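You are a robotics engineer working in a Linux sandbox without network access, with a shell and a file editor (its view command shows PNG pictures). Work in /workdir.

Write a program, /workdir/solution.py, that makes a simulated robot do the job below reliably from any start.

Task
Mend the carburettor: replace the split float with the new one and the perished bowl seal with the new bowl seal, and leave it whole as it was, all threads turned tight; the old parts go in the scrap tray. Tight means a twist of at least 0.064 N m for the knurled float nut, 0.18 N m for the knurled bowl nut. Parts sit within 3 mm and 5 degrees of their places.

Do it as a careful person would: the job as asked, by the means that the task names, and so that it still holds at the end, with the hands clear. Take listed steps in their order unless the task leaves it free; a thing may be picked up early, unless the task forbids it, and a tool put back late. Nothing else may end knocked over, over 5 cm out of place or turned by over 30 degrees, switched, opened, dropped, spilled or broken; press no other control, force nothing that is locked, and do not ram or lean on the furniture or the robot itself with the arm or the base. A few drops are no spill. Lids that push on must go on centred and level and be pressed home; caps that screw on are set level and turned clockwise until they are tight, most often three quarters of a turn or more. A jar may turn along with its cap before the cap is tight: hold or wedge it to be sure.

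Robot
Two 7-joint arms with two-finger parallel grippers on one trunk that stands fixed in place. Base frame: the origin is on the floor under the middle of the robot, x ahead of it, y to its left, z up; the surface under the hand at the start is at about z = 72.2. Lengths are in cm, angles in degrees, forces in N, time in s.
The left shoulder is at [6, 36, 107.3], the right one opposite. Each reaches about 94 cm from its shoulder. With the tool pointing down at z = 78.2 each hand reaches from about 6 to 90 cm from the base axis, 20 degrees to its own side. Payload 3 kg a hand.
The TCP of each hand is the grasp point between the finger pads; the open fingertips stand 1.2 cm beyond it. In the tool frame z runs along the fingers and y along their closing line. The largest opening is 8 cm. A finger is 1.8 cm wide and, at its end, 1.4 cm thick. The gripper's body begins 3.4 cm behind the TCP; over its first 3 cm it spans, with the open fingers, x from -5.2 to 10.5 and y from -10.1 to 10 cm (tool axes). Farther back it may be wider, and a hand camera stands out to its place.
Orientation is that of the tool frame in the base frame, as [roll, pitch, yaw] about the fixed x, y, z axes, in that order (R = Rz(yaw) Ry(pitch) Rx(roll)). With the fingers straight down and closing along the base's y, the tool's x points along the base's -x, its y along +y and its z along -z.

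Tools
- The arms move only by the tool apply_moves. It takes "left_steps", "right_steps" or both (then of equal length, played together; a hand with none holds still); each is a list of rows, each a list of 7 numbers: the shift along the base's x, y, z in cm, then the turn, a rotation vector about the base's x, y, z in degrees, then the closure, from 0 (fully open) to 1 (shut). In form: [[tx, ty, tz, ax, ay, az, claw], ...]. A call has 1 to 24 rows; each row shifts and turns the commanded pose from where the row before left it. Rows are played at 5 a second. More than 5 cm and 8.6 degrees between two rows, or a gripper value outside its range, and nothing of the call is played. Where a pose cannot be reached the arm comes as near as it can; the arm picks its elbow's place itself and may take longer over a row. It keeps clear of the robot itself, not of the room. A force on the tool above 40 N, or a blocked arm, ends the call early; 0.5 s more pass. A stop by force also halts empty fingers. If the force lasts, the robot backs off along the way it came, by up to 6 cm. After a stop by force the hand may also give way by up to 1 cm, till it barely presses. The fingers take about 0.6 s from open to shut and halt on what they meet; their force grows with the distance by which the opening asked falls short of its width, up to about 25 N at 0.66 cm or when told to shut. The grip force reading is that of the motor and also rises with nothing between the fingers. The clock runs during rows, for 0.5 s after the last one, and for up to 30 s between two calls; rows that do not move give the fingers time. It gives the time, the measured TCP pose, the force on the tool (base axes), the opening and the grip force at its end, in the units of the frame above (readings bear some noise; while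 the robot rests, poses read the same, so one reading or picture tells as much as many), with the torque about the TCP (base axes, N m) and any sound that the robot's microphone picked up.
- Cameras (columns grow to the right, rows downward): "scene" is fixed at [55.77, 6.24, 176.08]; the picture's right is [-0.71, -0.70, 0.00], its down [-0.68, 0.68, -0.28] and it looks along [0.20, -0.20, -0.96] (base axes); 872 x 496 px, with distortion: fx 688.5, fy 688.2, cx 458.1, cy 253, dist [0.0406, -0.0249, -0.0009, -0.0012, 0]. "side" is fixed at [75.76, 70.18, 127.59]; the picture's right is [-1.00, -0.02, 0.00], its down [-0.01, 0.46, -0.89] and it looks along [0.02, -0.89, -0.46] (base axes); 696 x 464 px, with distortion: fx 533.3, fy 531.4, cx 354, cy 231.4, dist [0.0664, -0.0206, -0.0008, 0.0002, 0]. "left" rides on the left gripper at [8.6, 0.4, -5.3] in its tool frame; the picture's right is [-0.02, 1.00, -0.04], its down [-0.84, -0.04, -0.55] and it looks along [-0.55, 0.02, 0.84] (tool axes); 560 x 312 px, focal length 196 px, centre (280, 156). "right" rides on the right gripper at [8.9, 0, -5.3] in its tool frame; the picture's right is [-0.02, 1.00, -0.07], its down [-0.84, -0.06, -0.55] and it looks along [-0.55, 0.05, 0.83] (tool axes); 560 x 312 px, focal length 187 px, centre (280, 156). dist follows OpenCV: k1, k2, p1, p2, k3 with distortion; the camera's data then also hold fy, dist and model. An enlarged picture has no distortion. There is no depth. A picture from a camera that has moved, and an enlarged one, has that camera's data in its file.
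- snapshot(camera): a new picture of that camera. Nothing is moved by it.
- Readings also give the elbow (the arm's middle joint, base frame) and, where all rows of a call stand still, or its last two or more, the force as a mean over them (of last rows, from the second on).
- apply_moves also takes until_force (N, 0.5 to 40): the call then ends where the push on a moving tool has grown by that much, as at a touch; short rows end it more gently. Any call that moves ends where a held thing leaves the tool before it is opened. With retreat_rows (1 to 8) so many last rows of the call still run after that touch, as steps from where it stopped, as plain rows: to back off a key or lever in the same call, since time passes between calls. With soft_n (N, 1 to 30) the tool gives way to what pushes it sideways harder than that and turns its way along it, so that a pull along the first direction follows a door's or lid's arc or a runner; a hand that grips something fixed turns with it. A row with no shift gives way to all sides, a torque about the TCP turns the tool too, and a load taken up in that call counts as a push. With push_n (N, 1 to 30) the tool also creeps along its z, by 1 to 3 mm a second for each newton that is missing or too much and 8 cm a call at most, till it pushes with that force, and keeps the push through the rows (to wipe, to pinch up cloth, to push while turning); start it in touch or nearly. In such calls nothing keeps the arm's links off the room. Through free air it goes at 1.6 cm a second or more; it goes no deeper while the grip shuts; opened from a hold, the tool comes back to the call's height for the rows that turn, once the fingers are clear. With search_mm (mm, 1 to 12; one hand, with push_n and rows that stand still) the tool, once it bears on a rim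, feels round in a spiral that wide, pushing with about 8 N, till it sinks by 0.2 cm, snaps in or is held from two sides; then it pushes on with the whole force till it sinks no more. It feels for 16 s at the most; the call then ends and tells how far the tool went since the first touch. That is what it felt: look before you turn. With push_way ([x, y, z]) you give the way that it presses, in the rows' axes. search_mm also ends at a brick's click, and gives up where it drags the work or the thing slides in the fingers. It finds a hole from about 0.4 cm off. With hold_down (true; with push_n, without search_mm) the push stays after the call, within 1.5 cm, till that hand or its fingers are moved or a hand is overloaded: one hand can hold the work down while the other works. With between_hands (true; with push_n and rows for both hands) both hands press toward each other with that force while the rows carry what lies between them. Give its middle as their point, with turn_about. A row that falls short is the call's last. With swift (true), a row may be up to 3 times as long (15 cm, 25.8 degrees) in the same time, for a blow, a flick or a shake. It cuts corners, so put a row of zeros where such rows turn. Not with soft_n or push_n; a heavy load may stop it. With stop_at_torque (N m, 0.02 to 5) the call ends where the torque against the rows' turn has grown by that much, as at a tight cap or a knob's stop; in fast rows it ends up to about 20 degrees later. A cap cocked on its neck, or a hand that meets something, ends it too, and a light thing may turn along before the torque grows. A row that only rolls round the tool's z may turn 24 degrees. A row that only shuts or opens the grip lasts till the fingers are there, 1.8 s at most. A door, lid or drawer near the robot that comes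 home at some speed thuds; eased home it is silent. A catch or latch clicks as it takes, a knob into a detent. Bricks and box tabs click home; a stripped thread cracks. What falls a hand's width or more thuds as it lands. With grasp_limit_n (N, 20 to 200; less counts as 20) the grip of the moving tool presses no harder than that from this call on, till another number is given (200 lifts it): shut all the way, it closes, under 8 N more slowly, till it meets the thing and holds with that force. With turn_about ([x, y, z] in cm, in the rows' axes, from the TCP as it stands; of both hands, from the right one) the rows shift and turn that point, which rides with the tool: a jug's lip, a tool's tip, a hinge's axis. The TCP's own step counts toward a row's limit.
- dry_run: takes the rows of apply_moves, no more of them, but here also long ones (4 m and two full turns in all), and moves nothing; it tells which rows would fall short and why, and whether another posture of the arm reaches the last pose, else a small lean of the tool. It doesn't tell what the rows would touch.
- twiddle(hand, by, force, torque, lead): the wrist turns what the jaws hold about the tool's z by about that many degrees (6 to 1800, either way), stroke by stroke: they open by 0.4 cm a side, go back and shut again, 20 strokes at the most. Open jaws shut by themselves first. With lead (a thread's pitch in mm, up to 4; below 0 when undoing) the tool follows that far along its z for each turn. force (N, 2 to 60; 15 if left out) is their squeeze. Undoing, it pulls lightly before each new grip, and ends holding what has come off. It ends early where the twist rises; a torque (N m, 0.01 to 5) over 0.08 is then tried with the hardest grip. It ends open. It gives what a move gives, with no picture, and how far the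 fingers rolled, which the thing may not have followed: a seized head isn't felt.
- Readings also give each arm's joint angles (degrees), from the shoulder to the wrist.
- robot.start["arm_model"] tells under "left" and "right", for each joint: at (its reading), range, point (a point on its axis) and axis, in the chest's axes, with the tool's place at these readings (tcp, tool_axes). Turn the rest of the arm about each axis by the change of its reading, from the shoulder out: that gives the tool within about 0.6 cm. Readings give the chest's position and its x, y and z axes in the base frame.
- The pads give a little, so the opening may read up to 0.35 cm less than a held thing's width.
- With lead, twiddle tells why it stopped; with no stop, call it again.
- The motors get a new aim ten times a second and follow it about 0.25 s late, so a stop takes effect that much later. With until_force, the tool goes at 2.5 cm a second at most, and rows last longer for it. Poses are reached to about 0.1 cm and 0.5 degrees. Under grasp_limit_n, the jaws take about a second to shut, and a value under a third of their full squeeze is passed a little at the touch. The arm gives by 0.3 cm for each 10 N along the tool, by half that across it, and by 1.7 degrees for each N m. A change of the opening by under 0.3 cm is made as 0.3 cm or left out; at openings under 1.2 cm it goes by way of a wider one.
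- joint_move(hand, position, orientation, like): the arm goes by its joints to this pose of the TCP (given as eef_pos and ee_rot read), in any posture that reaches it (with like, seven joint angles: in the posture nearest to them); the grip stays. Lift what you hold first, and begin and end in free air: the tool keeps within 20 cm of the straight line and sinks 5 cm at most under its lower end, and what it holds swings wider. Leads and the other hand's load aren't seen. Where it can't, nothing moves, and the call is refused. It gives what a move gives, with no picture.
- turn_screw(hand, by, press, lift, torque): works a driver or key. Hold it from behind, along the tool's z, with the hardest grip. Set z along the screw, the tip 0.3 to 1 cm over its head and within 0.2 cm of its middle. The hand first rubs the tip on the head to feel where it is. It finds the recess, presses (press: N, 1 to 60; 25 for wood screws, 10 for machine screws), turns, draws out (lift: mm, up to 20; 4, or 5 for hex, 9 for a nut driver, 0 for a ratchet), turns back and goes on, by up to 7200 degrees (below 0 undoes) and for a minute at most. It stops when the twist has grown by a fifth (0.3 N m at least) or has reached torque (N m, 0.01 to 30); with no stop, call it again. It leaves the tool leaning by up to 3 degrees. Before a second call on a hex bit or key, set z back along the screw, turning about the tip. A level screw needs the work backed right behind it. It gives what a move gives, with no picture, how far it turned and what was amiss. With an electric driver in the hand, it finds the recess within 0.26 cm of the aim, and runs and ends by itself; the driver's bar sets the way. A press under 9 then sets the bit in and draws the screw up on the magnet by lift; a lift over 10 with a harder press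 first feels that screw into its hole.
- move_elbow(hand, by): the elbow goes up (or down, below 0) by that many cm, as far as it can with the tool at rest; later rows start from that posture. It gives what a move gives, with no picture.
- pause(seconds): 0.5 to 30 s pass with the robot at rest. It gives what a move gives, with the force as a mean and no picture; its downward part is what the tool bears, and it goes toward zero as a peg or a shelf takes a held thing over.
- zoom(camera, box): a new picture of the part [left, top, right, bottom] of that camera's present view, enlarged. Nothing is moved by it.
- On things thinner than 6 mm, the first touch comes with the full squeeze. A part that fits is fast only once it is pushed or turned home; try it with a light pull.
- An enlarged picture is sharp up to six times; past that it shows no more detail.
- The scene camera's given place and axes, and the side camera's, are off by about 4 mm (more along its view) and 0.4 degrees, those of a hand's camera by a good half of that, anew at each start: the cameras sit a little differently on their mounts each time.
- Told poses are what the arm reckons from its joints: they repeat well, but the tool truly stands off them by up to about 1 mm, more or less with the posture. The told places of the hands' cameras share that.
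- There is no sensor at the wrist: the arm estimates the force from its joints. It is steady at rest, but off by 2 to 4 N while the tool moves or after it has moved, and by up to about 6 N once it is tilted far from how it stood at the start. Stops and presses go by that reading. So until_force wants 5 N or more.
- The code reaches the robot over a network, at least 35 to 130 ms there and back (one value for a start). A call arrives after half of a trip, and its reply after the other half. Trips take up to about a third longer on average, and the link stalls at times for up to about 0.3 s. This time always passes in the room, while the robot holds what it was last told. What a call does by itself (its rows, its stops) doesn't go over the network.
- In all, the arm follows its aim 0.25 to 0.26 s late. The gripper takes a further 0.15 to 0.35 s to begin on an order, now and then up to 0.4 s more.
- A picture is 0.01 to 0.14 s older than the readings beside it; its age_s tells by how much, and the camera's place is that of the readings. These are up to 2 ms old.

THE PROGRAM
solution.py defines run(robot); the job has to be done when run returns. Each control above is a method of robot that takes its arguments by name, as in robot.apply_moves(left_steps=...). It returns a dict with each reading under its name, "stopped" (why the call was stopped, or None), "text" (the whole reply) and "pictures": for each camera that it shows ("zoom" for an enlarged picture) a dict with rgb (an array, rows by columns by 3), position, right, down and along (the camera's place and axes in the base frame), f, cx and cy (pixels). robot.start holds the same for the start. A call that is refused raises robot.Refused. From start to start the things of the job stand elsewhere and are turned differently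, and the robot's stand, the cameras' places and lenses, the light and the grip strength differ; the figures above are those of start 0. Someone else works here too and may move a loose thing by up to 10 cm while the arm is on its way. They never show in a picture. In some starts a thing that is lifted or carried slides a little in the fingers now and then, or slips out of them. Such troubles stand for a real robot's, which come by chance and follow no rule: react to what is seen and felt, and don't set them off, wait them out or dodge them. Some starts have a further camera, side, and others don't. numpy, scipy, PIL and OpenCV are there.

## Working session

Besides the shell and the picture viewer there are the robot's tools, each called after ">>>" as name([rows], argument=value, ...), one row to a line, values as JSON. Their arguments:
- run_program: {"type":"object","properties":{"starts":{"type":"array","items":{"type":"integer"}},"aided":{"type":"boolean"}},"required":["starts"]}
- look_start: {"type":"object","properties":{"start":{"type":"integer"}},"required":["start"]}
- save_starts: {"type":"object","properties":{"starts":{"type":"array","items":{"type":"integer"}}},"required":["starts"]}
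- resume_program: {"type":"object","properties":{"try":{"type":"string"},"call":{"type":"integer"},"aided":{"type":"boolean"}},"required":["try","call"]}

Start 0 reads:
time_s: 0.0
left_eef_pos: [58.54, 16.69, 107.75]
left_ee_rot: [-180.0, 0.0, 179.9]
left_ft_force: [0.0, 0.0, 0.0]
left_torque: [0.0, 0.0, 0.0]
left_width: 8.0
left_gripper_force: 0.0
left_joint angles: [13.4, 1.8, 6.9, 115.3, -0.2, 62.9, 20.3]
left_elbow: [14.69, 32.91, 138.62]
right_eef_pos: [47.49, -31.28, 108.01]
right_ee_rot: [-180.0, 0.0, -180.0]
right_ft_force: [0.0, 0.0, 0.0]
right_torque: [0.0, 0.0, 0.0]
right_width: 8.0
right_gripper_force: 0.1
right_joint angles: [1.3, -23.1, 4.9, 141.2, 2.1, 61.8, 4.8]
right_elbow: [1.11, -35.39, 139.6]
chest position: [0.0, -0.01, 107.29]
chest axes: [[1.0, -0.0003, 0.0], [0.0003, 1.0, 0.0], [0.0, 0.0, 1.0]]
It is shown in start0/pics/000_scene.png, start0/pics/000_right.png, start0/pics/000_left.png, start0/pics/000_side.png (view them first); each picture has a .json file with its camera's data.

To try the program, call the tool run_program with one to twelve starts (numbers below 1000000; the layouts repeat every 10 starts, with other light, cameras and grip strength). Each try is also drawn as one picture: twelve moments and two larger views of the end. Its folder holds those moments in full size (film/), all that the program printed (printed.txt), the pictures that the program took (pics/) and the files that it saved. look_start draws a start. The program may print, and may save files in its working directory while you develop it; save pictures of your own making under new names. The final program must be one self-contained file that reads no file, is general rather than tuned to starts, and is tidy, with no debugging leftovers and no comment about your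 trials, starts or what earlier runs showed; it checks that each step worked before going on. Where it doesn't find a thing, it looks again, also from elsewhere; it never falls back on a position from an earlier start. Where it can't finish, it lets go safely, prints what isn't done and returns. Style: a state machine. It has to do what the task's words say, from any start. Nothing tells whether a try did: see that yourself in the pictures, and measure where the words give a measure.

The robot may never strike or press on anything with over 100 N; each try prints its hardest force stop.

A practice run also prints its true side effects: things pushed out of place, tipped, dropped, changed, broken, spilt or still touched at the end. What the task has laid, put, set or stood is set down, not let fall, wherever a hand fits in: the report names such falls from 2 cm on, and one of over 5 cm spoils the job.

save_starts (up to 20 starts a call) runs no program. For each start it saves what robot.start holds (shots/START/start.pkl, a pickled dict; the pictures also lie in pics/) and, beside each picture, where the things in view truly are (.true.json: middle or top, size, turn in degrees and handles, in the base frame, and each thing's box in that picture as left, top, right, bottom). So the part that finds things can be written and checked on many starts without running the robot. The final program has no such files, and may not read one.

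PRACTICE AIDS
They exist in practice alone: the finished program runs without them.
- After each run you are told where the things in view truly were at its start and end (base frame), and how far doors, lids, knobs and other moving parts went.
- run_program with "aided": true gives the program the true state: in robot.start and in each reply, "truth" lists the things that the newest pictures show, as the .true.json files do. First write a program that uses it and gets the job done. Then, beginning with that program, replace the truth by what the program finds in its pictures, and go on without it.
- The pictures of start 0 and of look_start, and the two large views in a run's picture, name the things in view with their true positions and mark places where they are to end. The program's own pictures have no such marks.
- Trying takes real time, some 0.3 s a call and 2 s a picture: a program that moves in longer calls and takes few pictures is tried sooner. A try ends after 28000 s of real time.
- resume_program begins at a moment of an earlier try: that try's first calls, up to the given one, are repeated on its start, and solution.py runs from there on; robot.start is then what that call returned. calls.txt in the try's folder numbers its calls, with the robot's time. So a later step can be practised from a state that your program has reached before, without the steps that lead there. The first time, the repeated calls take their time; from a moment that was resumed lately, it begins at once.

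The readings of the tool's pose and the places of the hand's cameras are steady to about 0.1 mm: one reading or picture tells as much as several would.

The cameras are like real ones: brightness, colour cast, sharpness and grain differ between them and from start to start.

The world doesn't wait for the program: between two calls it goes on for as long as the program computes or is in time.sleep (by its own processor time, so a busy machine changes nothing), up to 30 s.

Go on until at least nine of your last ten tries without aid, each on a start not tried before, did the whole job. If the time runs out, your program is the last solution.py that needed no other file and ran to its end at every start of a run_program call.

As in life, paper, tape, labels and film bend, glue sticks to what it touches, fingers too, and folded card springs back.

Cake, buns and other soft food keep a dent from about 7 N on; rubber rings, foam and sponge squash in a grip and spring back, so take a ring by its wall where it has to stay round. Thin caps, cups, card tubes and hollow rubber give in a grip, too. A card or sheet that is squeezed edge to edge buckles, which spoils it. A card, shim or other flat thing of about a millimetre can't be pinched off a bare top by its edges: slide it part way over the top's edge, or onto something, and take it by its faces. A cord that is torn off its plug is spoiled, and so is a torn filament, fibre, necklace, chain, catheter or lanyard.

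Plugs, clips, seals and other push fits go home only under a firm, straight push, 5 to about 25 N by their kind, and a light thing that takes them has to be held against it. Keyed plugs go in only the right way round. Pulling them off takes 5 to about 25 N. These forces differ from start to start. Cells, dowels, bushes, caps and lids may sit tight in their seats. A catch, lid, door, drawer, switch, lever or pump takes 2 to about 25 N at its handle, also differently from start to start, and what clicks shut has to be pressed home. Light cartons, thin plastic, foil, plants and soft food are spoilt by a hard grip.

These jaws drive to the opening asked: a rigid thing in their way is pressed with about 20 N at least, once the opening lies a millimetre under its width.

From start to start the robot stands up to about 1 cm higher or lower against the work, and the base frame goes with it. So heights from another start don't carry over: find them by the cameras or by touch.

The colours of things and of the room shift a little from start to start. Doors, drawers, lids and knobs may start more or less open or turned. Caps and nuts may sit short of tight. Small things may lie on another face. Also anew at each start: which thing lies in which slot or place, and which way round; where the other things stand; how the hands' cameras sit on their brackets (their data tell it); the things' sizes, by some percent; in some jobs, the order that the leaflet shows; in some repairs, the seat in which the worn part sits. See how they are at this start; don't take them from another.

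```bash
cd /workdir && ls -laR . | head -50 && for f in start0/pics/*.json; do echo $f; cat $f; echo; done; nproc; free -g; python3 -c "import cv2, numpy, scipy; print(cv2.__version__, numpy.__version__, scipy.__version__)"
```

```text
.:
total 16
drwxr-xr-x  4 agent agent 4096 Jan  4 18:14 .
drwxr-xr-x 22 root  root  4096 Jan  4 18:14 ..
drwxr-xr-x  2 agent agent 4096 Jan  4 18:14 pics
drwxr-xr-x  3 agent agent 4096 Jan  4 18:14 start0

./pics:
total 8
drwxr-xr-x 2 agent agent 4096 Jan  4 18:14 .
drwxr-xr-x 4 agent agent 4096 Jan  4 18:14 ..

./start0:
total 12
drwxr-xr-x 3 agent agent 4096 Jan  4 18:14 .
drwxr-xr-x 4 agent agent 4096 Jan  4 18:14 ..
drwxr-xr-x 2 agent agent 4096 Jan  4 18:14 pics

./start0/pics:
total 1544
drwxr-xr-x 2 agent agent   4096 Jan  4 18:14 .
drwxr-xr-x 3 agent agent   4096 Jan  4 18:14 ..
-rw-r--r-- 1 agent agent    195 Jan  1  1970 000_left.json
-rw-r--r-- 1 agent agent 258548 Jan  1  1970 000_left.png
-rw-r--r-- 1 agent agent    196 Jan  1  1970 000_right.json
-rw-r--r-- 1 agent agent 242286 Jan  1  1970 000_right.png
-rw-r--r-- 1 agent agent    276 Jan  1  1970 000_scene.json
-rw-r--r-- 1 agent agent 546920 Jan  1  1970 000_scene.png
-rw-r--r-- 1 agent agent    274 Jan  1  1970 000_side.json
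-rw-r--r-- 1 agent agent 498108 Jan  1  1970 000_side.png
start0/pics/000_left.json
{"position": [50.05, 17.06, 113.01], "right": [0.0199, 0.999, 0.0405], "down": [0.8363, -0.0389, 0.5469], "along": [0.5479, 0.0229, -0.8363], "f": 195.6, "cx": 280.0, "cy": 156.0, "age_s": 0.034}
start0/pics/000_right.json
{"position": [38.5, -31.27, 113.38], "right": [0.0171, 0.9971, 0.0737], "down": [0.8359, -0.0547, 0.5462], "along": [0.5487, 0.0523, -0.8344], "f": 186.7, "cx": 280.0, "cy": 156.0, "age_s": 0.028}
start0/pics/000_scene.json
{"position": [55.77, 6.24, 176.08], "right": [-0.7096, -0.7046, 0.0], "down": [-0.6769, 0.6816, -0.2779], "along": [0.1958, -0.1972, -0.9606], "f": 688.5, "cx": 458.1, "cy": 253.0, "fy": 688.2, "dist": [0.0406, -0.0249, -0.0009, -0.0012, 0], "model": "radial", "age_s": 0.071}
start0/pics/000_side.json
{"position": [75.76, 70.18, 127.59], "right": [-0.9998, -0.02, 0.0], "down": [-0.0093, 0.4637, -0.8859], "along": [0.0177, -0.8858, -0.4638], "f": 533.3, "cx": 354.0, "cy": 231.4, "fy": 531.4, "dist": [0.0664, -0.0206, -0.0008, 0.0002, 0], "model": "radial", "age_s": 0.045}
2
               total        used        free      shared  buff/cache   available
Mem:               3           0           3           0           0           3
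Swap:              0           0           0
4.12.0 2.3.5 1.16.1
```

View /workdir/start0/pics/000_scene.png

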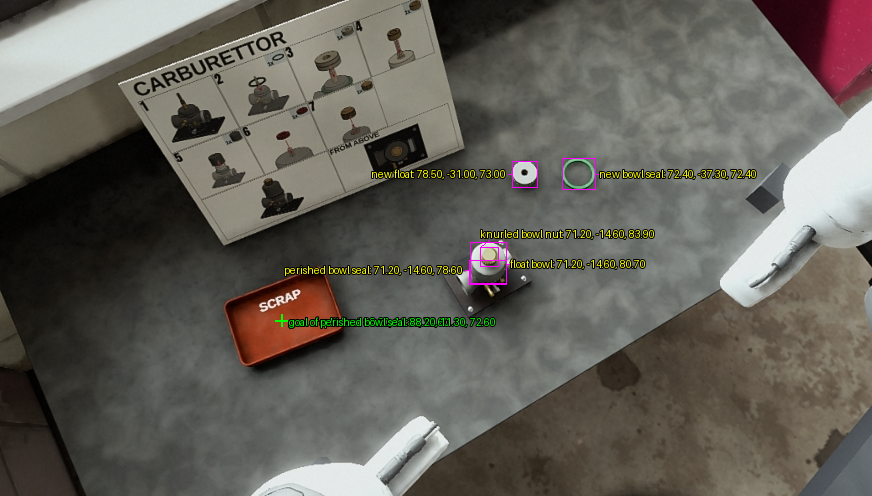

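View /workdir/start0/pics/000_right.png

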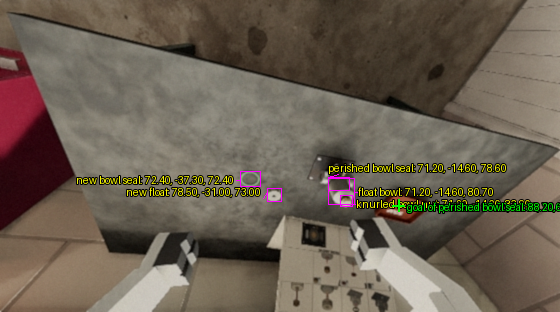

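View /workdir/start0/pics/000_left.png

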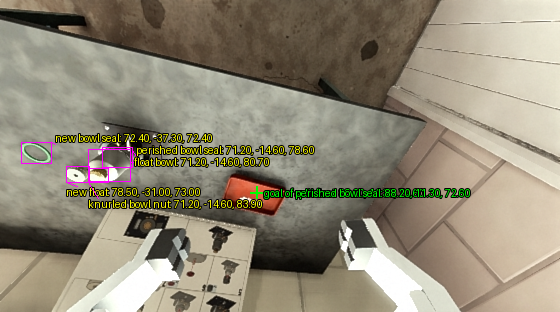

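View /workdir/start0/pics/000_side.png

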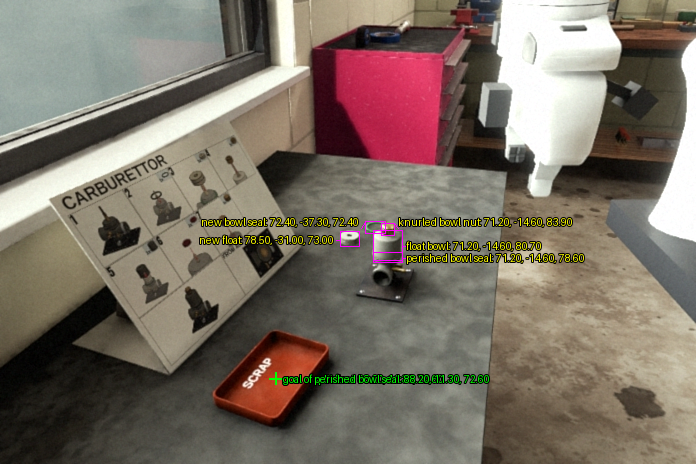

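>>> save_starts(starts=[0,1,2,3,4,5,6,7,8,9,10,11,12,13,14,15,16,17,18,19])

```text
shots/0: start.pkl, pics/000_scene.true.json, pics/000_right.true.json, pics/000_left.true.json, pics/000_side.true.json
shots/1: start.pkl, pics/000_scene.true.json, pics/000_right.true.json, pics/000_left.true.json, pics/000_side.true.json
shots/2: start.pkl, pics/000_scene.true.json, pics/000_right.true.json, pics/000_left.true.json, pics/000_side.true.json
shots/3: start.pkl, pics/000_scene.true.json, pics/000_right.true.json, pics/000_left.true.json, pics/000_side.true.json
shots/4: start.pkl, pics/000_scene.true.json, pics/000_right.true.json, pics/000_left.true.json, pics/000_side.true.json
shots/5: start.pkl, pics/000_scene.true.json, pics/000_right.true.json, pics/000_left.true.json, pics/000_side.true.json
shots/6: start.pkl, pics/000_scene.true.json, pics/000_right.true.json, pics/000_left.true.json, pics/000_side.true.json
shots/7: start.pkl, pics/000_scene.true.json, pics/000_right.true.json, pics/000_left.true.json, pics/000_side.true.json
shots/8: start.pkl, pics/000_scene.true.json, pics/000_right.true.json, pics/000_left.true.json, pics/000_side.true.json
shots/9: start.pkl, pics/000_scene.true.json, pics/000_right.true.json, pics/000_left.true.json, pics/000_side.true.json
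shots/10: start.pkl, pics/000_scene.true.json, pics/000_right.true.json, pics/000_left.true.json, pics/000_side.true.json
shots/11: start.pkl, pics/000_scene.true.json, pics/000_right.true.json, pics/000_left.true.json, pics/000_side.true.json
shots/12: start.pkl, pics/000_scene.true.json, pics/000_right.true.json, pics/000_left.true.json, pics/000_side.true.json
shots/13: start.pkl, pics/000_scene.true.json, pics/000_right.true.json, pics/000_left.true.json, pics/000_side.true.json
shots/14: start.pkl, pics/000_scene.true.json, pics/000_right.true.json, pics/000_left.true.json, pics/000_side.true.json
shots/15: start.pkl, pics/000_scene.true.json, pics/000_right.true.json, pics/000_left.true.json, pics/000_side.true.json
shots/16: start.pkl, pics/000_scene.true.json, pics/000_right.true.json, pics/000_left.true.json, pics/000_side.true.json
shots/17: start.pkl, pics/000_scene.true.json, pics/000_right.true.json, pics/000_left.true.json, pics/000_side.true.json
shots/18: start.pkl, pics/000_scene.true.json, pics/000_right.true.json, pics/000_left.true.json, pics/000_side.true.json
shots/19: start.pkl, pics/000_scene.true.json, pics/000_right.true.json, pics/000_left.true.json, pics/000_side.true.json
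```

```bash
cd /workdir && ls shots/0 shots/0/pics; cat shots/0/pics/000_scene.true.json; echo; python3 -c "
import pickle
s=pickle.load(open('shots/0/start.pkl','rb'))
for k,v in s.items():
    if k=='pictures':
        for c,p in v.items(): print(c,{a:(b.shape if hasattr(b,'shape') and b.ndim>1 else b) for a,b in p.items()})
    else: print(k,repr(v))
"
```

```text
shots/0:
pics
start.pkl

shots/0/pics:
000_left.json
000_left.png
000_left.true.json
000_right.json
000_right.png
000_right.true.json
000_scene.json
000_scene.png
000_scene.true.json
000_side.json
000_side.png
000_side.true.json
{"time_s": 0.0, "things": [{"name": "new bowl seal", "centre": [72.4, -37.3, 72.4], "size": [5.3, 5.3, 0.4], "yaw": -91.0, "tilt": 0, "foot_top_z": [72.2, 72.6], "box": [562, 158, 595, 189]}, {"name": "new float", "centre": [78.5, -31.0, 73.0], "size": [3.9, 3.9, 1.5], "yaw": -96.0, "tilt": 0, "foot_top_z": [72.2, 73.7], "box": [512, 161, 537, 187]}, {"name": "float bowl", "centre": [71.2, -14.6, 80.7], "size": [5.1, 5.1, 3.9], "yaw": -105.0, "tilt": 0, "foot_top_z": [78.7, 82.6], "box": [470, 242, 506, 283]}, {"name": "knurled bowl nut", "centre": [71.2, -14.6, 83.9], "size": [2.4, 2.4, 1.5], "yaw": 50.0, "tilt": 0, "foot_top_z": [83.1, 84.6], "box": [480, 247, 498, 266]}, {"name": "perished bowl seal", "centre": [71.2, -14.6, 78.6], "size": [5.3, 5.3, 0.4], "yaw": -105.0, "tilt": 0, "foot_top_z": [78.4, 78.8], "box": [469, 260, 506, 284]}, {"name": "carb scrap", "top": [88.2, 11.3, 72.6], "size": [15.2, 9.9], "yaw": -113.0}]}
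stopped None
text 'time_s: 0.0\nleft_eef_pos: [58.54, 16.69, 107.75]\nleft_ee_rot: [-180.0, 0.0, 179.9]\nleft_ft_force: [0.0, 0.0, 0.0]\nleft_torque: [0.0, 0.0, 0.0]\nleft_width: 8.0\nleft_gripper_force: 0.0\nleft_joint angles: [13.4, 1.8, 6.9, 115.3, -0.2, 62.9, 20.3]\nleft_elbow: [14.69, 32.91, 138.62]\nright_eef_pos: [47.49, -31.28, 108.01]\nright_ee_rot: [-180.0, 0.0, -180.0]\nright_ft_force: [0.0, 0.0, 0.0]\nright_torque: [0.0, 0.0, 0.0]\nright_width: 8.0\nright_gripper_force: 0.1\nright_joint angles: [1.3, -23.1, 4.9, 141.2, 2.1, 61.8, 4.8]\nright_elbow: [1.11, -35.39, 139.6]\nchest position: [0.0, -0.01, 107.29]\nchest axes: [[1.0, -0.0003, 0.0], [0.0003, 1.0, 0.0], [0.0, 0.0, 1.0]]'
time_s 0.0
left_eef_pos [58.54, 16.69, 107.75]
left_ee_rot [-180.0, 0.0, 179.9]
left_ft_force [0.0, 0.0, 0.0]
left_torque [0.0, 0.0, 0.0]
left_width 8.0
left_gripper_force 0.0
left_joint angles [13.4, 1.8, 6.9, 115.3, -0.2, 62.9, 20.3]
left_elbow [14.69, 32.91, 138.62]
right_eef_pos [47.49, -31.28, 108.01]
right_ee_rot [-180.0, 0.0, -180.0]
right_ft_force [0.0, 0.0, 0.0]
right_torque [0.0, 0.0, 0.0]
right_width 8.0
right_gripper_force 0.1
right_joint angles [1.3, -23.1, 4.9, 141.2, 2.1, 61.8, 4.8]
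right_elbow [1.11, -35.39, 139.6]
chest position [0.0, -0.01, 107.29]
chest axes [[1.0, -0.0003, 0.0], [0.0003, 1.0, 0.0], [0.0, 0.0, 1.0]]
scene {'position': array([ 55.77,   6.24, 176.08]), 'right': array([-0.7096, -0.7046,  0.    ]), 'down': array([-0.6769,  0.6816, -0.2779]), 'along': array([ 0.1958, -0.1972, -0.9606]), 'f': 688.5, 'cx': 458.1, 'cy': 253.0, 'fy': 688.2, 'dist': array([ 0.0406, -0.0249, -0.0009, -0.0012,  0.    ]), 'model': 'radial', 'age_s': 0.071, 'rgb': (496, 872, 3)}
right {'position': array([ 38.5 , -31.27, 113.38]), 'right': array([0.0171, 0.9971, 0.0737]), 'down': array([ 0.8359, -0.0547,  0.5462]), 'along': array([ 0.5487,  0.0523, -0.8344]), 'f': 186.7, 'cx': 280.0, 'cy': 156.0, 'age_s': 0.028, 'rgb': (312, 560, 3)}
left {'position': array([ 50.05,  17.06, 113.01]), 'right': array([0.0199, 0.999 , 0.0405]), 'down': array([ 0.8363, -0.0389,  0.5469]), 'along': array([ 0.5479,  0.0229, -0.8363]), 'f': 195.6, 'cx': 280.0, 'cy': 156.0, 'age_s': 0.034, 'rgb': (312, 560, 3)}
side {'position': array([ 75.76,  70.18, 127.59]), 'right': array([-0.9998, -0.02  ,  0.    ]), 'down': array([-0.0093,  0.4637, -0.8859]), 'along': array([ 0.0177, -0.8858, -0.4638]), 'f': 533.3, 'cx': 354.0, 'cy': 231.4, 'fy': 531.4, 'dist': array([ 0.0664, -0.0206, -0.0008,  0.0002,  0.    ]), 'model': 'radial', 'age_s': 0.045, 'rgb': (464, 696, 3)}
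arm_model {'left': {'at': [13.35, 1.82, 6.89, 115.34, -0.23, 62.86, 20.3], 'range': [[-164.0, 164.0], [-99.0, 99.0], [-164.0, 164.0], [6.0, 174.0], [-164.0, 164.0], [-33.0, 179.0], [-209.0, 119.0]], 'point': [[6.0, 36.0, 0.0], [6.0, 36.0, 0.0], [6.98, 35.77, 31.58], [14.71, 32.91, 31.32], [50.29, 19.76, 21.14], [50.29, 19.76, 21.14], [58.54, 16.7, 10.44]], 'axis': [[0.0, 0.0, -1.0], [0.2309, 0.973, 0.0], [-0.031, 0.0073, -0.9995], [0.3459, 0.9383, -0.0038], [-0.8343, 0.3094, 0.4562], [0.3475, 0.9377, -0.0003], [0.0002, 0.0002, 1.0]], 'slides': [False, False, False, False, False, False, False], 'tcp': [58.54, 16.7, 0.44], 'tool_axes': [[-1.0, 0.0007, 0.0002], [0.0007, 1.0, -0.0002], [-0.0002, -0.0002, -1.0]]}, 'right': {'at': [1.28, -23.1, 4.86, 141.23, 2.15, 61.83, 4.75], 'range': [[-164.0, 164.0], [-99.0, 99.0], [-164.0, 164.0], [6.0, 174.0], [-164.0, 164.0], [-33.0, 179.0], [-209.0, 119.0]], 'point': [[6.0, -36.0, 0.0], [6.0, -36.0, 0.0], [-6.39, -36.28, 29.07], [1.15, -35.41, 32.29], [38.73, -31.99, 21.42], [38.73, -31.99, 21.42], [47.5, -31.26, 10.71]], 'axis': [[0.0, 0.0, 1.0], [-0.0223, 0.9998, 0.0], [-0.3922, -0.0087, 0.9198], [-0.1002, 0.9944, -0.0333], [0.8784, 0.0727, -0.4724], [-0.0826, 0.9966, -0.0002], [-0.0003, -0.0002, -1.0]], 'slides': [False, False, False, False, False, False, False], 'tcp': [47.5, -31.26, 0.71], 'tool_axes': [[-1.0, 0.0003, 0.0003], [0.0003, 1.0, -0.0002], [-0.0003, -0.0002, -1.0]]}}
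```

```bash
cd /workdir && python3 -c "
import json,pickle
for i in range(20):
    t=json.load(open(f'shots/{i}/pics/000_scene.true.json'))
    s=pickle.load(open(f'shots/{i}/start.pkl','rb'))
    print(i, s['left_eef_pos'], s['right_eef_pos'], list(s['pictures']), s['pictures']['scene']['position'], s['pictures']['scene']['rgb'].shape, s['pictures']['right']['rgb'].shape, s['pictures']['right']['f'])
    for o in (t if isinstance(t,list) else t.get('things',t)):
        print('    ',o)
" | cut -c1-250 | head -120
```

```text
0 [58.54, 16.69, 107.75] [47.49, -31.28, 108.01] ['scene', 'right', 'left', 'side'] [ 55.77   6.24 176.08] (496, 872, 3) (312, 560, 3) 186.7
     {'name': 'new bowl seal', 'centre': [72.4, -37.3, 72.4], 'size': [5.3, 5.3, 0.4], 'yaw': -91.0, 'tilt': 0, 'foot_top_z': [72.2, 72.6], 'box': [562, 158, 595, 189]}
     {'name': 'new float', 'centre': [78.5, -31.0, 73.0], 'size': [3.9, 3.9, 1.5], 'yaw': -96.0, 'tilt': 0, 'foot_top_z': [72.2, 73.7], 'box': [512, 161, 537, 187]}
     {'name': 'float bowl', 'centre': [71.2, -14.6, 80.7], 'size': [5.1, 5.1, 3.9], 'yaw': -105.0, 'tilt': 0, 'foot_top_z': [78.7, 82.6], 'box': [470, 242, 506, 283]}
     {'name': 'knurled bowl nut', 'centre': [71.2, -14.6, 83.9], 'size': [2.4, 2.4, 1.5], 'yaw': 50.0, 'tilt': 0, 'foot_top_z': [83.1, 84.6], 'box': [480, 247, 498, 266]}
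     {'name': 'perished bowl seal', 'centre': [71.2, -14.6, 78.6], 'size': [5.3, 5.3, 0.4], 'yaw': -105.0, 'tilt': 0, 'foot_top_z': [78.4, 78.8], 'box': [469, 260, 506, 284]}
     {'name': 'carb scrap', 'top': [88.2, 11.3, 72.6], 'size': [15.2, 9.9], 'yaw': -113.0}
1 [62.51, 24.75, 106.04] [63.37, -25.25, 104.53] ['scene', 'right', 'left', 'side'] [ 29.81  16.99 206.27] (496, 872, 3) (312, 560, 3) 176.3
     {'name': 'new bowl seal', 'centre': [79.2, -23.8, 71.6], 'size': [5.5, 5.5, 0.4], 'yaw': -63.0, 'tilt': 0, 'foot_top_z': [71.4, 71.8], 'box': [515, 240, 541, 263]}
     {'name': 'new float', 'centre': [70.2, -28.8, 72.2], 'size': [4.0, 4.0, 1.6], 'yaw': -82.0, 'tilt': 0, 'foot_top_z': [71.4, 73.0], 'box': [559, 265, 579, 286]}
     {'name': 'float bowl', 'centre': [74.6, -3.4, 80.2], 'size': [5.3, 5.3, 4.0], 'yaw': -95.0, 'tilt': 0, 'foot_top_z': [78.2, 82.3], 'box': [438, 277, 464, 309]}
     {'name': 'knurled bowl nut', 'centre': [74.6, -3.4, 83.5], 'size': [2.5, 2.5, 1.6], 'yaw': -95.0, 'tilt': 0, 'foot_top_z': [82.7, 84.3], 'box': [445, 279, 458, 294]}
     {'name': 'perished bowl seal', 'centre': [74.6, -3.4, 78.0], 'size': [5.5, 5.5, 0.4], 'yaw': -95.0, 'tilt': 0, 'foot_top_z': [77.8, 78.2], 'box': [438, 293, 465, 309]}
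     {'name': 'carb scrap', 'top': [84.7, 21.8, 71.8], 'size': [17.1, 9.7], 'yaw': -111.0}
     {'name': 'scrap tray', 'centre': [84.7, 21.8, 72.5], 'size': [17.7, 10.3, 2.1], 'yaw': -111.0, 'tilt': 0, 'foot_top_z': [71.4, 73.5], 'box': [298, 286, 363, 328]}
     {'name': 'leaflet', 'centre': [100.5, -18.2, 84.2], 'size': [40.6, 18.6, 25.6], 'yaw': -84.0, 'tilt': 0, 'foot_top_z': [71.4, 97.1], 'box': [357, 55, 559, 258]}
2 [47.11, 31.61, 113.0] [52.18, -13.78, 104.76] ['scene', 'right', 'left', 'side'] [ 41.48   0.93 175.46] (496, 872, 3) (312, 560, 3) 199.1
     {'name': 'new bowl seal', 'centre': [72.9, -16.9, 72.5], 'size': [5.6, 5.6, 0.4], 'yaw': -98.0, 'tilt': 0, 'foot_top_z': [72.3, 72.7], 'box': [588, 320, 619, 351]}
     {'name': 'new float', 'centre': [75.3, 0.1, 73.1], 'size': [4.1, 4.1, 1.6], 'yaw': -109.0, 'tilt': 0, 'foot_top_z': [72.3, 73.9], 'box': [513, 273, 535, 297]}
     {'name': 'float bowl', 'centre': [73.9, 9.5, 81.3], 'size': [5.4, 5.4, 4.1], 'yaw': -87.0, 'tilt': 0, 'foot_top_z': [79.2, 83.3], 'box': [464, 240, 494, 275]}
     {'name': 'fibre washer', 'centre': [73.9, 9.5, 83.5], 'size': [1.8, 1.8, 0.4], 'yaw': -87.0, 'tilt': 0, 'foot_top_z': [83.3, 83.8]}
     {'name': 'knurled bowl nut', 'centre': [73.9, 9.5, 84.7], 'size': [2.5, 2.5, 1.6], 'yaw': -17.0, 'tilt': 0, 'foot_top_z': [83.9, 85.5], 'box': [472, 243, 488, 259]}
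     {'name': 'perished bowl seal', 'centre': [73.9, 9.5, 79.0], 'size': [5.6, 5.6, 0.4], 'yaw': -87.0, 'tilt': 0, 'foot_top_z': [78.8, 79.2], 'box': [463, 255, 493, 276]}
     {'name': 'carb scrap', 'top': [81.5, 40.5, 72.8], 'size': [15.8, 10.1], 'yaw': -74.0}
3 [57.04, 28.45, 112.33] [61.59, -16.7, 105.01] ['scene', 'right', 'left', 'side'] [ 93.11   9.13 181.74] (496, 872, 3) (312, 560, 3) 193.9
     {'name': 'new bowl seal', 'centre': [68.9, -19.8, 73.1], 'size': [5.9, 5.9, 0.4], 'yaw': -70.0, 'tilt': 0, 'foot_top_z': [72.9, 73.3], 'box': [279, 245, 312, 277]}
     {'name': 'new float', 'centre': [67.4, -6.0, 73.7], 'size': [4.4, 4.4, 1.7], 'yaw': -85.0, 'tilt': 0, 'foot_top_z': [72.9, 74.6], 'box': [357, 241, 382, 266]}
     {'name': 'float bowl', 'centre': [72.3, 8.7, 82.4], 'size': [5.7, 5.7, 4.4], 'yaw': -88.0, 'tilt': 0, 'foot_top_z': [80.2, 84.5], 'box': [431, 253, 465, 290]}
     {'name': 'fibre washer', 'centre': [72.3, 8.7, 84.8], 'size': [1.9, 1.9, 0.4], 'yaw': -88.0, 'tilt': 0, 'foot_top_z': [84.5, 85.0]}
     {'name': 'knurled bowl nut', 'centre': [72.3, 8.7, 85.9], 'size': [2.7, 2.7, 1.7], 'yaw': 173.0, 'tilt': 0, 'foot_top_z': [85.0, 86.7], 'box': [440, 258, 457, 276]}
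     {'name': 'perished bowl seal', 'centre': [72.3, 8.7, 80.0], 'size': [5.9, 5.9, 0.4], 'yaw': -88.0, 'tilt': 0, 'foot_top_z': [79.8, 80.2], 'box': [431, 276, 465, 292]}
     {'name': 'carb scrap', 'top': [79.0, 36.0, 73.2], 'size': [17.7, 9.9], 'yaw': -102.0}
4 [50.25, 48.07, 110.42] [64.78, -11.03, 103.44] ['scene', 'right', 'left', 'side'] [ 34.93  19.25 178.91] (496, 872, 3) (312, 560, 3) 200.9
     {'name': 'new bowl seal', 'centre': [73.2, -4.2, 72.9], 'size': [5.7, 5.7, 0.4], 'yaw': -104.0, 'tilt': 0, 'foot_top_z': [72.7, 73.1], 'box': [561, 265, 595, 297]}
     {'name': 'new float', 'centre': [78.4, 13.4, 73.5], 'size': [4.2, 4.2, 1.6], 'yaw': -132.0, 'tilt': 0, 'foot_top_z': [72.7, 74.3], 'box': [462, 234, 487, 260]}
     {'name': 'float bowl', 'centre': [72.4, 20.6, 81.8], 'size': [5.4, 5.4, 4.2], 'yaw': -79.0, 'tilt': 0, 'foot_top_z': [79.7, 83.8], 'box': [414, 241, 449, 282]}
     {'name': 'knurled bowl nut', 'centre': [72.4, 20.6, 85.1], 'size': [2.5, 2.5, 1.6], 'yaw': 38.0, 'tilt': 0, 'foot_top_z': [84.3, 85.9], 'box': [423, 243, 440, 262]}
     {'name': 'perished bowl seal', 'centre': [72.4, 20.6, 79.5], 'size': [5.7, 5.7, 0.4], 'yaw': -79.0, 'tilt': 0, 'foot_top_z': [79.3, 79.7], 'box': [413, 261, 449, 282]}
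     {'name': 'carb scrap', 'top': [75.2, 51.0, 73.1], 'size': [15.8, 11.1], 'yaw': -67.0}
     {'name': 'scrap tray', 'centre': [75.2, 51.0, 73.7], 'size': [16.4, 11.7, 2.1], 'yaw': -67.0, 'tilt': 0, 'foot_top_z': [72.7, 74.7], 'box': [195, 210, 307, 302]}
5 [65.24, 21.49, 107.71] [52.21, -27.8, 112.44] ['scene', 'right', 'left', 'side'] [ 83.11  -7.   179.49] (496, 872, 3) (312, 560, 3) 184.8
     {'name': 'new bowl seal', 'centre': [77.1, -29.1, 72.7], 'size': [5.6, 5.6, 0.4], 'yaw': -109.0, 'tilt': 0, 'foot_top_z': [72.5, 72.9], 'box': [282, 338, 318, 374]}
     {'name': 'new float', 'centre': [64.2, -29.9, 73.3], 'size': [4.1, 4.1, 1.6], 'yaw': -91.0, 'tilt': 0, 'foot_top_z': [72.5, 74.1], 'box': [246, 274, 275, 300]}
     {'name': 'float bowl', 'centre': [74.0, -7.5, 81.5], 'size': [5.4, 5.4, 4.1], 'yaw': -99.0, 'tilt': 0, 'foot_top_z': [79.5, 83.6], 'box': [391, 254, 427, 291]}
     {'name': 'fibre washer', 'centre': [74.0, -7.5, 83.8], 'size': [1.8, 1.8, 0.4], 'yaw': -99.0, 'tilt': 0, 'foot_top_z': [83.6, 84.0]}
     {'name': 'knurled bowl nut', 'centre': [74.0, -7.5, 84.8], 'size': [2.5, 2.5, 1.6], 'yaw': -99.0, 'tilt': 0, 'foot_top_z': [84.0, 85.6], 'box': [398, 261, 417, 280]}
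     {'name': 'perished bowl seal', 'centre': [74.0, -7.5, 79.3], 'size': [5.6, 5.6, 0.4], 'yaw': -99.0, 'tilt': 0, 'foot_top_z': [79.1, 79.5], 'box': [392, 263, 428, 292]}
     {'name': 'carb scrap', 'top': [88.2, 16.1, 72.9], 'size': [17.7, 10.1], 'yaw': -88.0}
     {'name': 'scrap tray', 'centre': [88.2, 16.1, 73.7], 'size': [18.3, 10.7, 2.3], 'yaw': -88.0, 'tilt': 0, 'foot_top_z': [72.5, 74.9], 'box': [518, 233, 647, 343]}
6 [52.12, 16.6, 110.52] [60.31, -22.76, 107.53] ['scene', 'right', 'left', 'side'] [ 40.75  15.52 176.9 ] (496, 872, 3) (312, 560, 3) 210.4
     {'name': 'new bowl seal', 'centre': [70.4, -26.7, 73.0], 'size': [5.8, 5.8, 0.4], 'yaw': -88.0, 'tilt': 0, 'foot_top_z': [72.8, 73.2], 'box': [556, 221, 591, 253]}
     {'name': 'new float', 'centre': [78.1, -20.3, 73.6], 'size': [4.3, 4.3, 1.7], 'yaw': -144.0, 'tilt': 0, 'foot_top_z': [72.8, 74.4], 'box': [506, 201, 532, 227]}
     {'name': 'float bowl', 'centre': [74.8, -0.8, 82.1], 'size': [5.6, 5.6, 4.3], 'yaw': -95.0, 'tilt': 0, 'foot_top_z': [79.9, 84.2], 'box': [407, 238, 444, 281]}
     {'name': 'fibre washer', 'centre': [74.8, -0.8, 84.4], 'size': [1.9, 1.9, 0.4], 'yaw': -95.0, 'tilt': 0, 'foot_top_z': [84.2, 84.6]}
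     {'name': 'knurled bowl nut', 'centre': [74.8, -0.8, 85.6], 'size': [2.6, 2.6, 1.7], 'yaw': 88.0, 'tilt': 0, 'foot_top_z': [84.8, 86.4], 'box': [416, 240, 435, 260]}
     {'name': 'perished bowl seal', 'centre': [74.8, -0.8, 79.7], 'size': [5.8, 5.8, 0.4], 'yaw': -95.0, 'tilt': 0, 'foot_top_z': [79.5, 79.9], 'box': [407, 262, 445, 283]}
     {'name': 'carb scrap', 'top': [85.9, 28.4, 73.1], 'size': [16.1, 10.9], 'yaw': -92.0}
7 [50.98, 14.85, 115.04] [54.66, -34.84, 109.71] ['scene', 'right', 'left', 'side'] [ 50.51   8.64 181.39] (496, 872, 3) (312, 560, 3) 182.0
     {'name': 'new bowl seal', 'centre': [73.5, -24.8, 73.2], 'size': [6.0, 6.0, 0.4], 'yaw': -85.0, 'tilt': 0, 'foot_top_z': [72.9, 73.4], 'box': [566, 189, 602, 224]}
     {'name': 'new float', 'centre': [65.0, -23.9, 73.8], 'size': [4.4, 4.4, 1.7], 'yaw': -87.0, 'tilt': 0, 'foot_top_z': [72.9, 74.7], 'box': [584, 240, 614, 268]}
     {'name': 'float bowl', 'centre': [72.6, -8.5, 82.5], 'size': [5.7, 5.7, 4.4], 'yaw': -99.0, 'tilt': 0, 'foot_top_z': [80.3, 84.7], 'box': [480, 207, 519, 250]}
     {'name': 'fibre washer', 'centre': [72.6, -8.5, 85.0], 'size': [1.9, 1.9, 0.5], 'yaw': -99.0, 'tilt': 0, 'foot_top_z': [84.7, 85.2]}
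     {'name': 'knurled bowl nut', 'centre': [72.6, -8.5, 86.1], 'size': [2.7, 2.7, 1.7], 'yaw': 164.0, 'tilt': 0, 'foot_top_z': [85.2, 87.0], 'box': [492, 212, 510, 233]}
     {'name': 'perished bowl seal', 'centre': [72.6, -8.5, 80.1], 'size': [6.0, 6.0, 0.4], 'yaw': -99.0, 'tilt': 0, 'foot_top_z': [79.9, 80.3], 'box': [479, 224, 517, 251]}
     {'name': 'carb scrap', 'top': [87.3, 18.7, 73.3], 'size': [16.7, 10.3], 'yaw': -83.0}
8 [48.29, 21.47, 110.86] [51.62, -16.18, 110.87] ['scene', 'right', 'left', 'side'] [ 52.35 -26.47 175.44] (496, 872, 3) (312, 560, 3) 205.0
     {'name': 'new bowl seal', 'centre': [68.2, -29.1, 71.7], 'size': [5.7, 5.7, 0.4], 'yaw': -69.0, 'tilt': 0, 'foot_top_z': [71.5, 71.9], 'box': [475, 334, 500, 360]}
     {'name': 'new float', 'centre': [84.3, -12.5, 72.3], 'size': [4.2, 4.2, 1.6], 'yaw': -110.0, 'tilt': 0, 'foot_top_z': [71.5, 73.1], 'box': [477, 240, 494, 258]}
     {'name': 'float bowl', 'centre': [73.8, 0.5, 80.6], 'size': [5.4, 5.4, 4.2], 'yaw': -95.0, 'tilt': 0, 'foot_top_z': [78.5, 82.7], 'box': [404, 215, 428, 242]}
     {'name': 'knurled bowl nut', 'centre': [73.8, 0.5, 83.9], 'size': [2.5, 2.5, 1.6], 'yaw': -95.0, 'tilt': 0, 'foot_top_z': [83.1, 84.7], 'box': [410, 216, 422, 229]}
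     {'name': 'perished bowl seal', 'centre': [73.8, 0.5, 78.3], 'size': [5.7, 5.7, 0.4], 'yaw': -95.0, 'tilt': 0, 'foot_top_z': [78.1, 78.5], 'box': [404, 231, 429, 244]}
     {'name': 'carb scrap', 'top': [84.0, 27.1, 71.9], 'size': [15.6, 10.5], 'yaw': -103.0}
9 [48.45, 31.0, 104.26] [59.12, -16.2, 110.55] ['scene', 'right', 'left', 'side'] [ 52.07   0.63 175.43] (496, 872, 3) (312, 560, 3) 187.5
     {'name': 'new bowl seal', 'centre': [80.2, -4.8, 71.2], 'size': [5.6, 5.6, 0.4], 'yaw': -112.0, 'tilt': 0, 'foot_top_z': [71.0, 71.4], 'box': [536, 290, 570, 324]}
     {'name': 'new float', 'centre': [70.8, -2.6, 71.8], 'size': [4.1, 4.1, 1.6], 'yaw': -96.0, 'tilt': 0, 'foot_top_z': [71.0, 72.6], 'box': [502, 333, 528, 360]}
     {'name': 'float bowl', 'centre': [73.7, 13.8, 80.0], 'size': [5.4, 5.4, 4.1], 'yaw': -84.0, 'tilt': 0, 'foot_top_z': [77.9, 82.1], 'box': [424, 252, 458, 290]}
     {'name': 'fibre washer', 'centre': [73.7, 13.8, 82.3], 'size': [1.8, 1.8, 0.4], 'yaw': -84.0, 'tilt': 0, 'foot_top_z': [82.1, 82.5]}
     {'name': 'knurled bowl nut', 'centre': [73.7, 13.8, 83.4], 'size': [2.5, 2.5, 1.6], 'yaw': -76.0, 'tilt': 0, 'foot_top_z': [82.6, 84.2], 'box': [432, 257, 449, 274]}
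     {'name': 'perished bowl seal', 'centre': [73.7, 13.8, 77.7], 'size': [5.6, 5.6, 0.4], 'yaw': -84.0, 'tilt': 0, 'foot_top_z': [77.5, 77.9], 'box': [423, 270, 458, 291]}
     {'name': 'carb scrap', 'top': [81.5, 43.9, 71.4], 'size': [16.9, 10.1], 'yaw': -90.0}
10 [40.67, 5.71, 104.92] [59.33, -31.63, 102.52] ['scene', 'right', 'left', 'side'] [ 42.24  16.   174.25] (496, 872, 3) (312, 560, 3) 214.2
     {'name': 'new bowl seal', 'centre': [72.4, -37.3, 72.4], 'size': [5.3, 5.3, 0.4], 'yaw': -91.0, 'tilt': 0, 'foot_top_z': [72.2, 72.6], 'box': [523, 168, 554, 196]}
     {'name': 'new float', 'centre': [78.5, -31.0, 73.0], 'size': [3.9, 3.9, 1.5], 'yaw': -96.0, 'tilt': 0, 'foot_top_z': [72.2, 73.7], 'box': [476, 167, 500, 190]}
     {'name': 'float bowl', 'centre': [71.2, -14.6, 80.7], 'size': [5.1, 5.1, 3.9], 'yaw': -105.0, 'tilt': 0, 'foot_top_z': [78.7, 82.6], 'box': [432, 227, 465, 266]}
     {'name': 'knurled bowl nut', 'centre': [71.2, -14.6, 83.9], 'size': [2.4, 2.4, 1.5], 'yaw': 50.0, 'tilt': 0, 'foot_top_z': [83.1, 84.6], 'box': [441, 229, 458, 246]}
     {'name': 'perished bowl seal', 'centre': [71.2, -14.6, 78.6], 'size': [5.3, 5.3, 0.4], 'yaw': -105.0, 'tilt': 0, 'foot_top_z': [78.4, 78.8], 'box': [431, 247, 465, 268]}
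     {'name': 'carb scrap', 'top': [88.2, 11.3, 72.6], 'size': [15.2, 9.9], 'yaw': -113.0}
11 [59.65, 21.79, 109.05] [55.57, -28.97, 108.48] ['scene', 'right', 'left', 'side'] [ 41.92  -9.94 173.97] (496, 872, 3) (312, 560, 3) 192.4
     {'name': 'new bowl seal', 'centre': [79.2, -23.8, 71.6], 'size': [5.5, 5.5, 0.4], 'yaw': -63.0, 'tilt': 0, 'foot_top_z': [71.4, 71.8], 'box': [545, 252, 579, 284]}
     {'name': 'new float', 'centre': [70.2, -28.8, 72.2], 'size': [4.0, 4.0, 1.6], 'yaw': -82.0, 'tilt': 0, 'foot_top_z': [71.4, 73.0], 'box': [576, 310, 603, 327]}
     {'name': 'float bowl', 'centre': [74.6, -3.4, 80.2], 'size': [5.3, 5.3, 4.0], 'yaw': -95.0, 'tilt': 0, 'foot_top_z': [78.2, 82.3], 'box': [415, 239, 451, 279]}
     {'name': 'knurled bowl nut', 'centre': [74.6, -3.4, 83.5], 'size': [2.5, 2.5, 1.6], 'yaw': -95.0, 'tilt': 0, 'foot_top_z': [82.7, 84.3], 'box': [424, 242, 442, 260]}
     {'name': 'perished bowl seal', 'centre': [74.6, -3.4, 78.0], 'size': [5.5, 5.5, 0.4], 'yaw': -95.0, 'tilt': 0, 'foot_top_z': [77.8, 78.2], 'box': [415, 260, 452, 280]}
     {'name': 'carb scrap', 'top': [84.7, 21.9, 71.8], 'size': [17.1, 9.7], 'yaw': -111.0}
     {'name': 'scrap tray', 'centre': [84.7, 21.9, 72.5], 'size': [17.7, 10.3, 2.1], 'yaw': -111.0, 'tilt': 0, 'foot_top_z': [71.4, 73.5], 'box': [234, 149, 353, 244]}
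12 [60.57, 31.11, 108.06] [47.79, -8.39, 107.69] ['scene', 'right', 'left', 'side'] [ 66.23  24.57 181.49] (496, 872, 3) (312, 560, 3) 190.1
     {'name': 'new bowl seal', 'centre': [72.9, -16.9, 72.5], 'size': [5.6, 5.6, 0.4], 'yaw': -98.0, 'tilt': 0, 'foot_top_z': [72.3, 72.7], 'box': [493, 124, 524, 154]}
     {'name': 'new float', 'centre': [75.3, 0.1, 73.1], 'size': [4.1, 4.1, 1.6], 'yaw': -109.0, 'tilt': 0, 'foot_top_z': [72.3, 73.9], 'box': [449, 205, 473, 230]}
     {'name': 'float bowl', 'centre': [73.9, 9.5, 81.3], 'size': [5.4, 5.4, 4.1], 'yaw': -87.0, 'tilt': 0, 'foot_top_z': [79.2, 83.3], 'box': [431, 243, 464, 279]}
     {'name': 'fibre washer', 'centre': [73.9, 9.5, 83.5], 'size': [1.8, 1.8, 0.4], 'yaw': -87.0, 'tilt': 0, 'foot_top_z': [83.3, 83.8]}
     {'name': 'knurled bowl nut', 'centre': [73.9, 9.5, 84.7], 'size': [2.5, 2.5, 1.6], 'yaw': -17.0, 'tilt': 0, 'foot_top_z': [83.9, 85.5], 'box': [438, 248, 455, 266]}
     {'name': 'perished bowl seal', 'centre': [73.9, 9.5, 79.0], 'size': [5.6, 5.6, 0.4], 'yaw': -87.0, 'tilt': 0, 'foot_top_z': [78.8, 79.2], 'box': [431, 259, 465, 280]}
     {'name': 'carb scrap', 'top': [81.5, 40.5, 72.8], 'size': [15.8, 10.1], 'yaw': -74.0}
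     {'name': 'scrap tray', 'centre': [81.5, 40.5, 73.5], 'size': [16.3, 10.7, 2.4], 'yaw': -74.0, 'tilt': 0, 'foot_top_z': [72.3, 74.7], 'box': [295, 369, 373, 475]}
13 [53.38, 34.84, 114.61] [60.78, -19.0, 104.16] ['scene', 'right', 'left', 'side'] [ 85.93  -1.39 182.56] (496, 872, 3) (312, 560, 3) 188.0
     {'name': 'new bowl seal', 'centre': [68.9, -19.8, 73.1], 'size': [5.9, 5.9, 0.4], 'yaw': -70.0, 'tilt': 0, 'foot_top_z': [72.9, 73.3], 'box': [320, 340, 350, 369]}
     {'name': 'new float', 'centre': [67.4, -6.0, 73.7], 'size': [4.4, 4.4, 1.7], 'yaw': -85.0, 'tilt': 0, 'foot_top_z': [72.9, 74.6], 'box': [372, 295, 395, 317]}
     {'name': 'float bowl', 'centre': [72.3, 8.7, 82.4], 'size': [5.7, 5.7, 4.4], 'yaw': -88.0, 'tilt': 0, 'foot_top_z': [80.2, 84.5], 'box': [438, 257, 468, 289]}
     {'name': 'fibre washer', 'centre': [72.3, 8.7, 84.8], 'size': [1.9, 1.9, 0.4], 'yaw': -88.0, 'tilt': 0, 'foot_top_z': [84.5, 85.0]}
     {'name': 'knurled bowl nut', 'centre': [72.3, 8.7, 85.9], 'size': [2.7, 2.7, 1.7], 'yaw': 173.0, 'tilt': 0, 'foot_top_z': [85.0, 86.7], 'box': [445, 262, 460, 278]}
     {'name': 'perished bowl seal', 'centre': [72.3, 8.7, 80.0], 'size': [5.9, 5.9, 0.4], 'yaw': -88.0, 'tilt': 0, 'foot_top_z': [79.8, 80.2], 'box': [438, 271, 468, 290]}
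     {'name': 'carb scrap', 'top': [78.9, 36.0, 73.2], 'size': [17.7, 9.9], 'yaw': -102.0}
14 [40.39, 38.15, 113.83] [47.9, -7.64, 104.56] ['scene', 'right', 'left', 'side'] [ 51.56  -5.34 177.92] (496, 872, 3) (312, 560, 3) 201.8
     {'name': 'new bowl seal', 'centre': [73.2, -4.1, 72.9], 'size': [5.7, 5.7, 0.4], 'yaw': -104.0, 'tilt': 0, 'foot_top_z': [72.7, 73.1], 'box': [541, 401, 577, 438]}
     {'name': 'new float', 'centre': [78.4, 13.4, 73.5], 'size': [4.2, 4.2, 1.6], 'yaw': -132.0, 'tilt': 0, 'foot_top_z': [72.7, 74.3], 'box': [507, 300, 532, 326]}
     {'name': 'float bowl', 'centre': [72.4, 20.6, 81.8], 'size': [5.4, 5.4, 4.2], 'yaw': -79.0, 'tilt': 0, 'foot_top_z': [79.7, 83.8], 'box': [451, 264, 485, 304]}
     {'name': 'fibre washer', 'centre': [72.4, 20.6, 84.1], 'size': [1.8, 1.8, 0.4], 'yaw': -79.0, 'tilt': 0, 'foot_top_z': [83.8, 84.3]}
     {'name': 'knurled bowl nut', 'centre': [72.4, 20.6, 85.1], 'size': [2.5, 2.5, 1.6], 'yaw': 38.0, 'tilt': 0, 'foot_top_z': [84.3, 85.9], 'box': [459, 267, 477, 285]}
     {'name': 'perished bowl seal', 'centre': [72.4, 20.6, 79.5], 'size': [5.7, 5.7, 0.4], 'yaw': -79.0, 'tilt': 0, 'foot_top_z': [79.3, 79.7], 'box': [450, 283, 485, 304]}
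     {'name': 'carb scrap', 'top': [75.2, 51.0, 73.1], 'size': [15.8, 11.1], 'yaw': -67.0}
```

```bash
cd /workdir && mkdir -p v && python3 -c "
import cv2,numpy as np
ims=[cv2.resize(cv2.imread(f'shots/{i}/pics/000_scene.png'),None,fx=0.75,fy=0.75,interpolation=cv2.INTER_AREA) for i in range(1,10)]
cv2.imwrite('v/a.png',np.vstack([np.hstack(ims[i*3:i*3+3]) for i in range(3)]))
"
```

```text
(no output)
```

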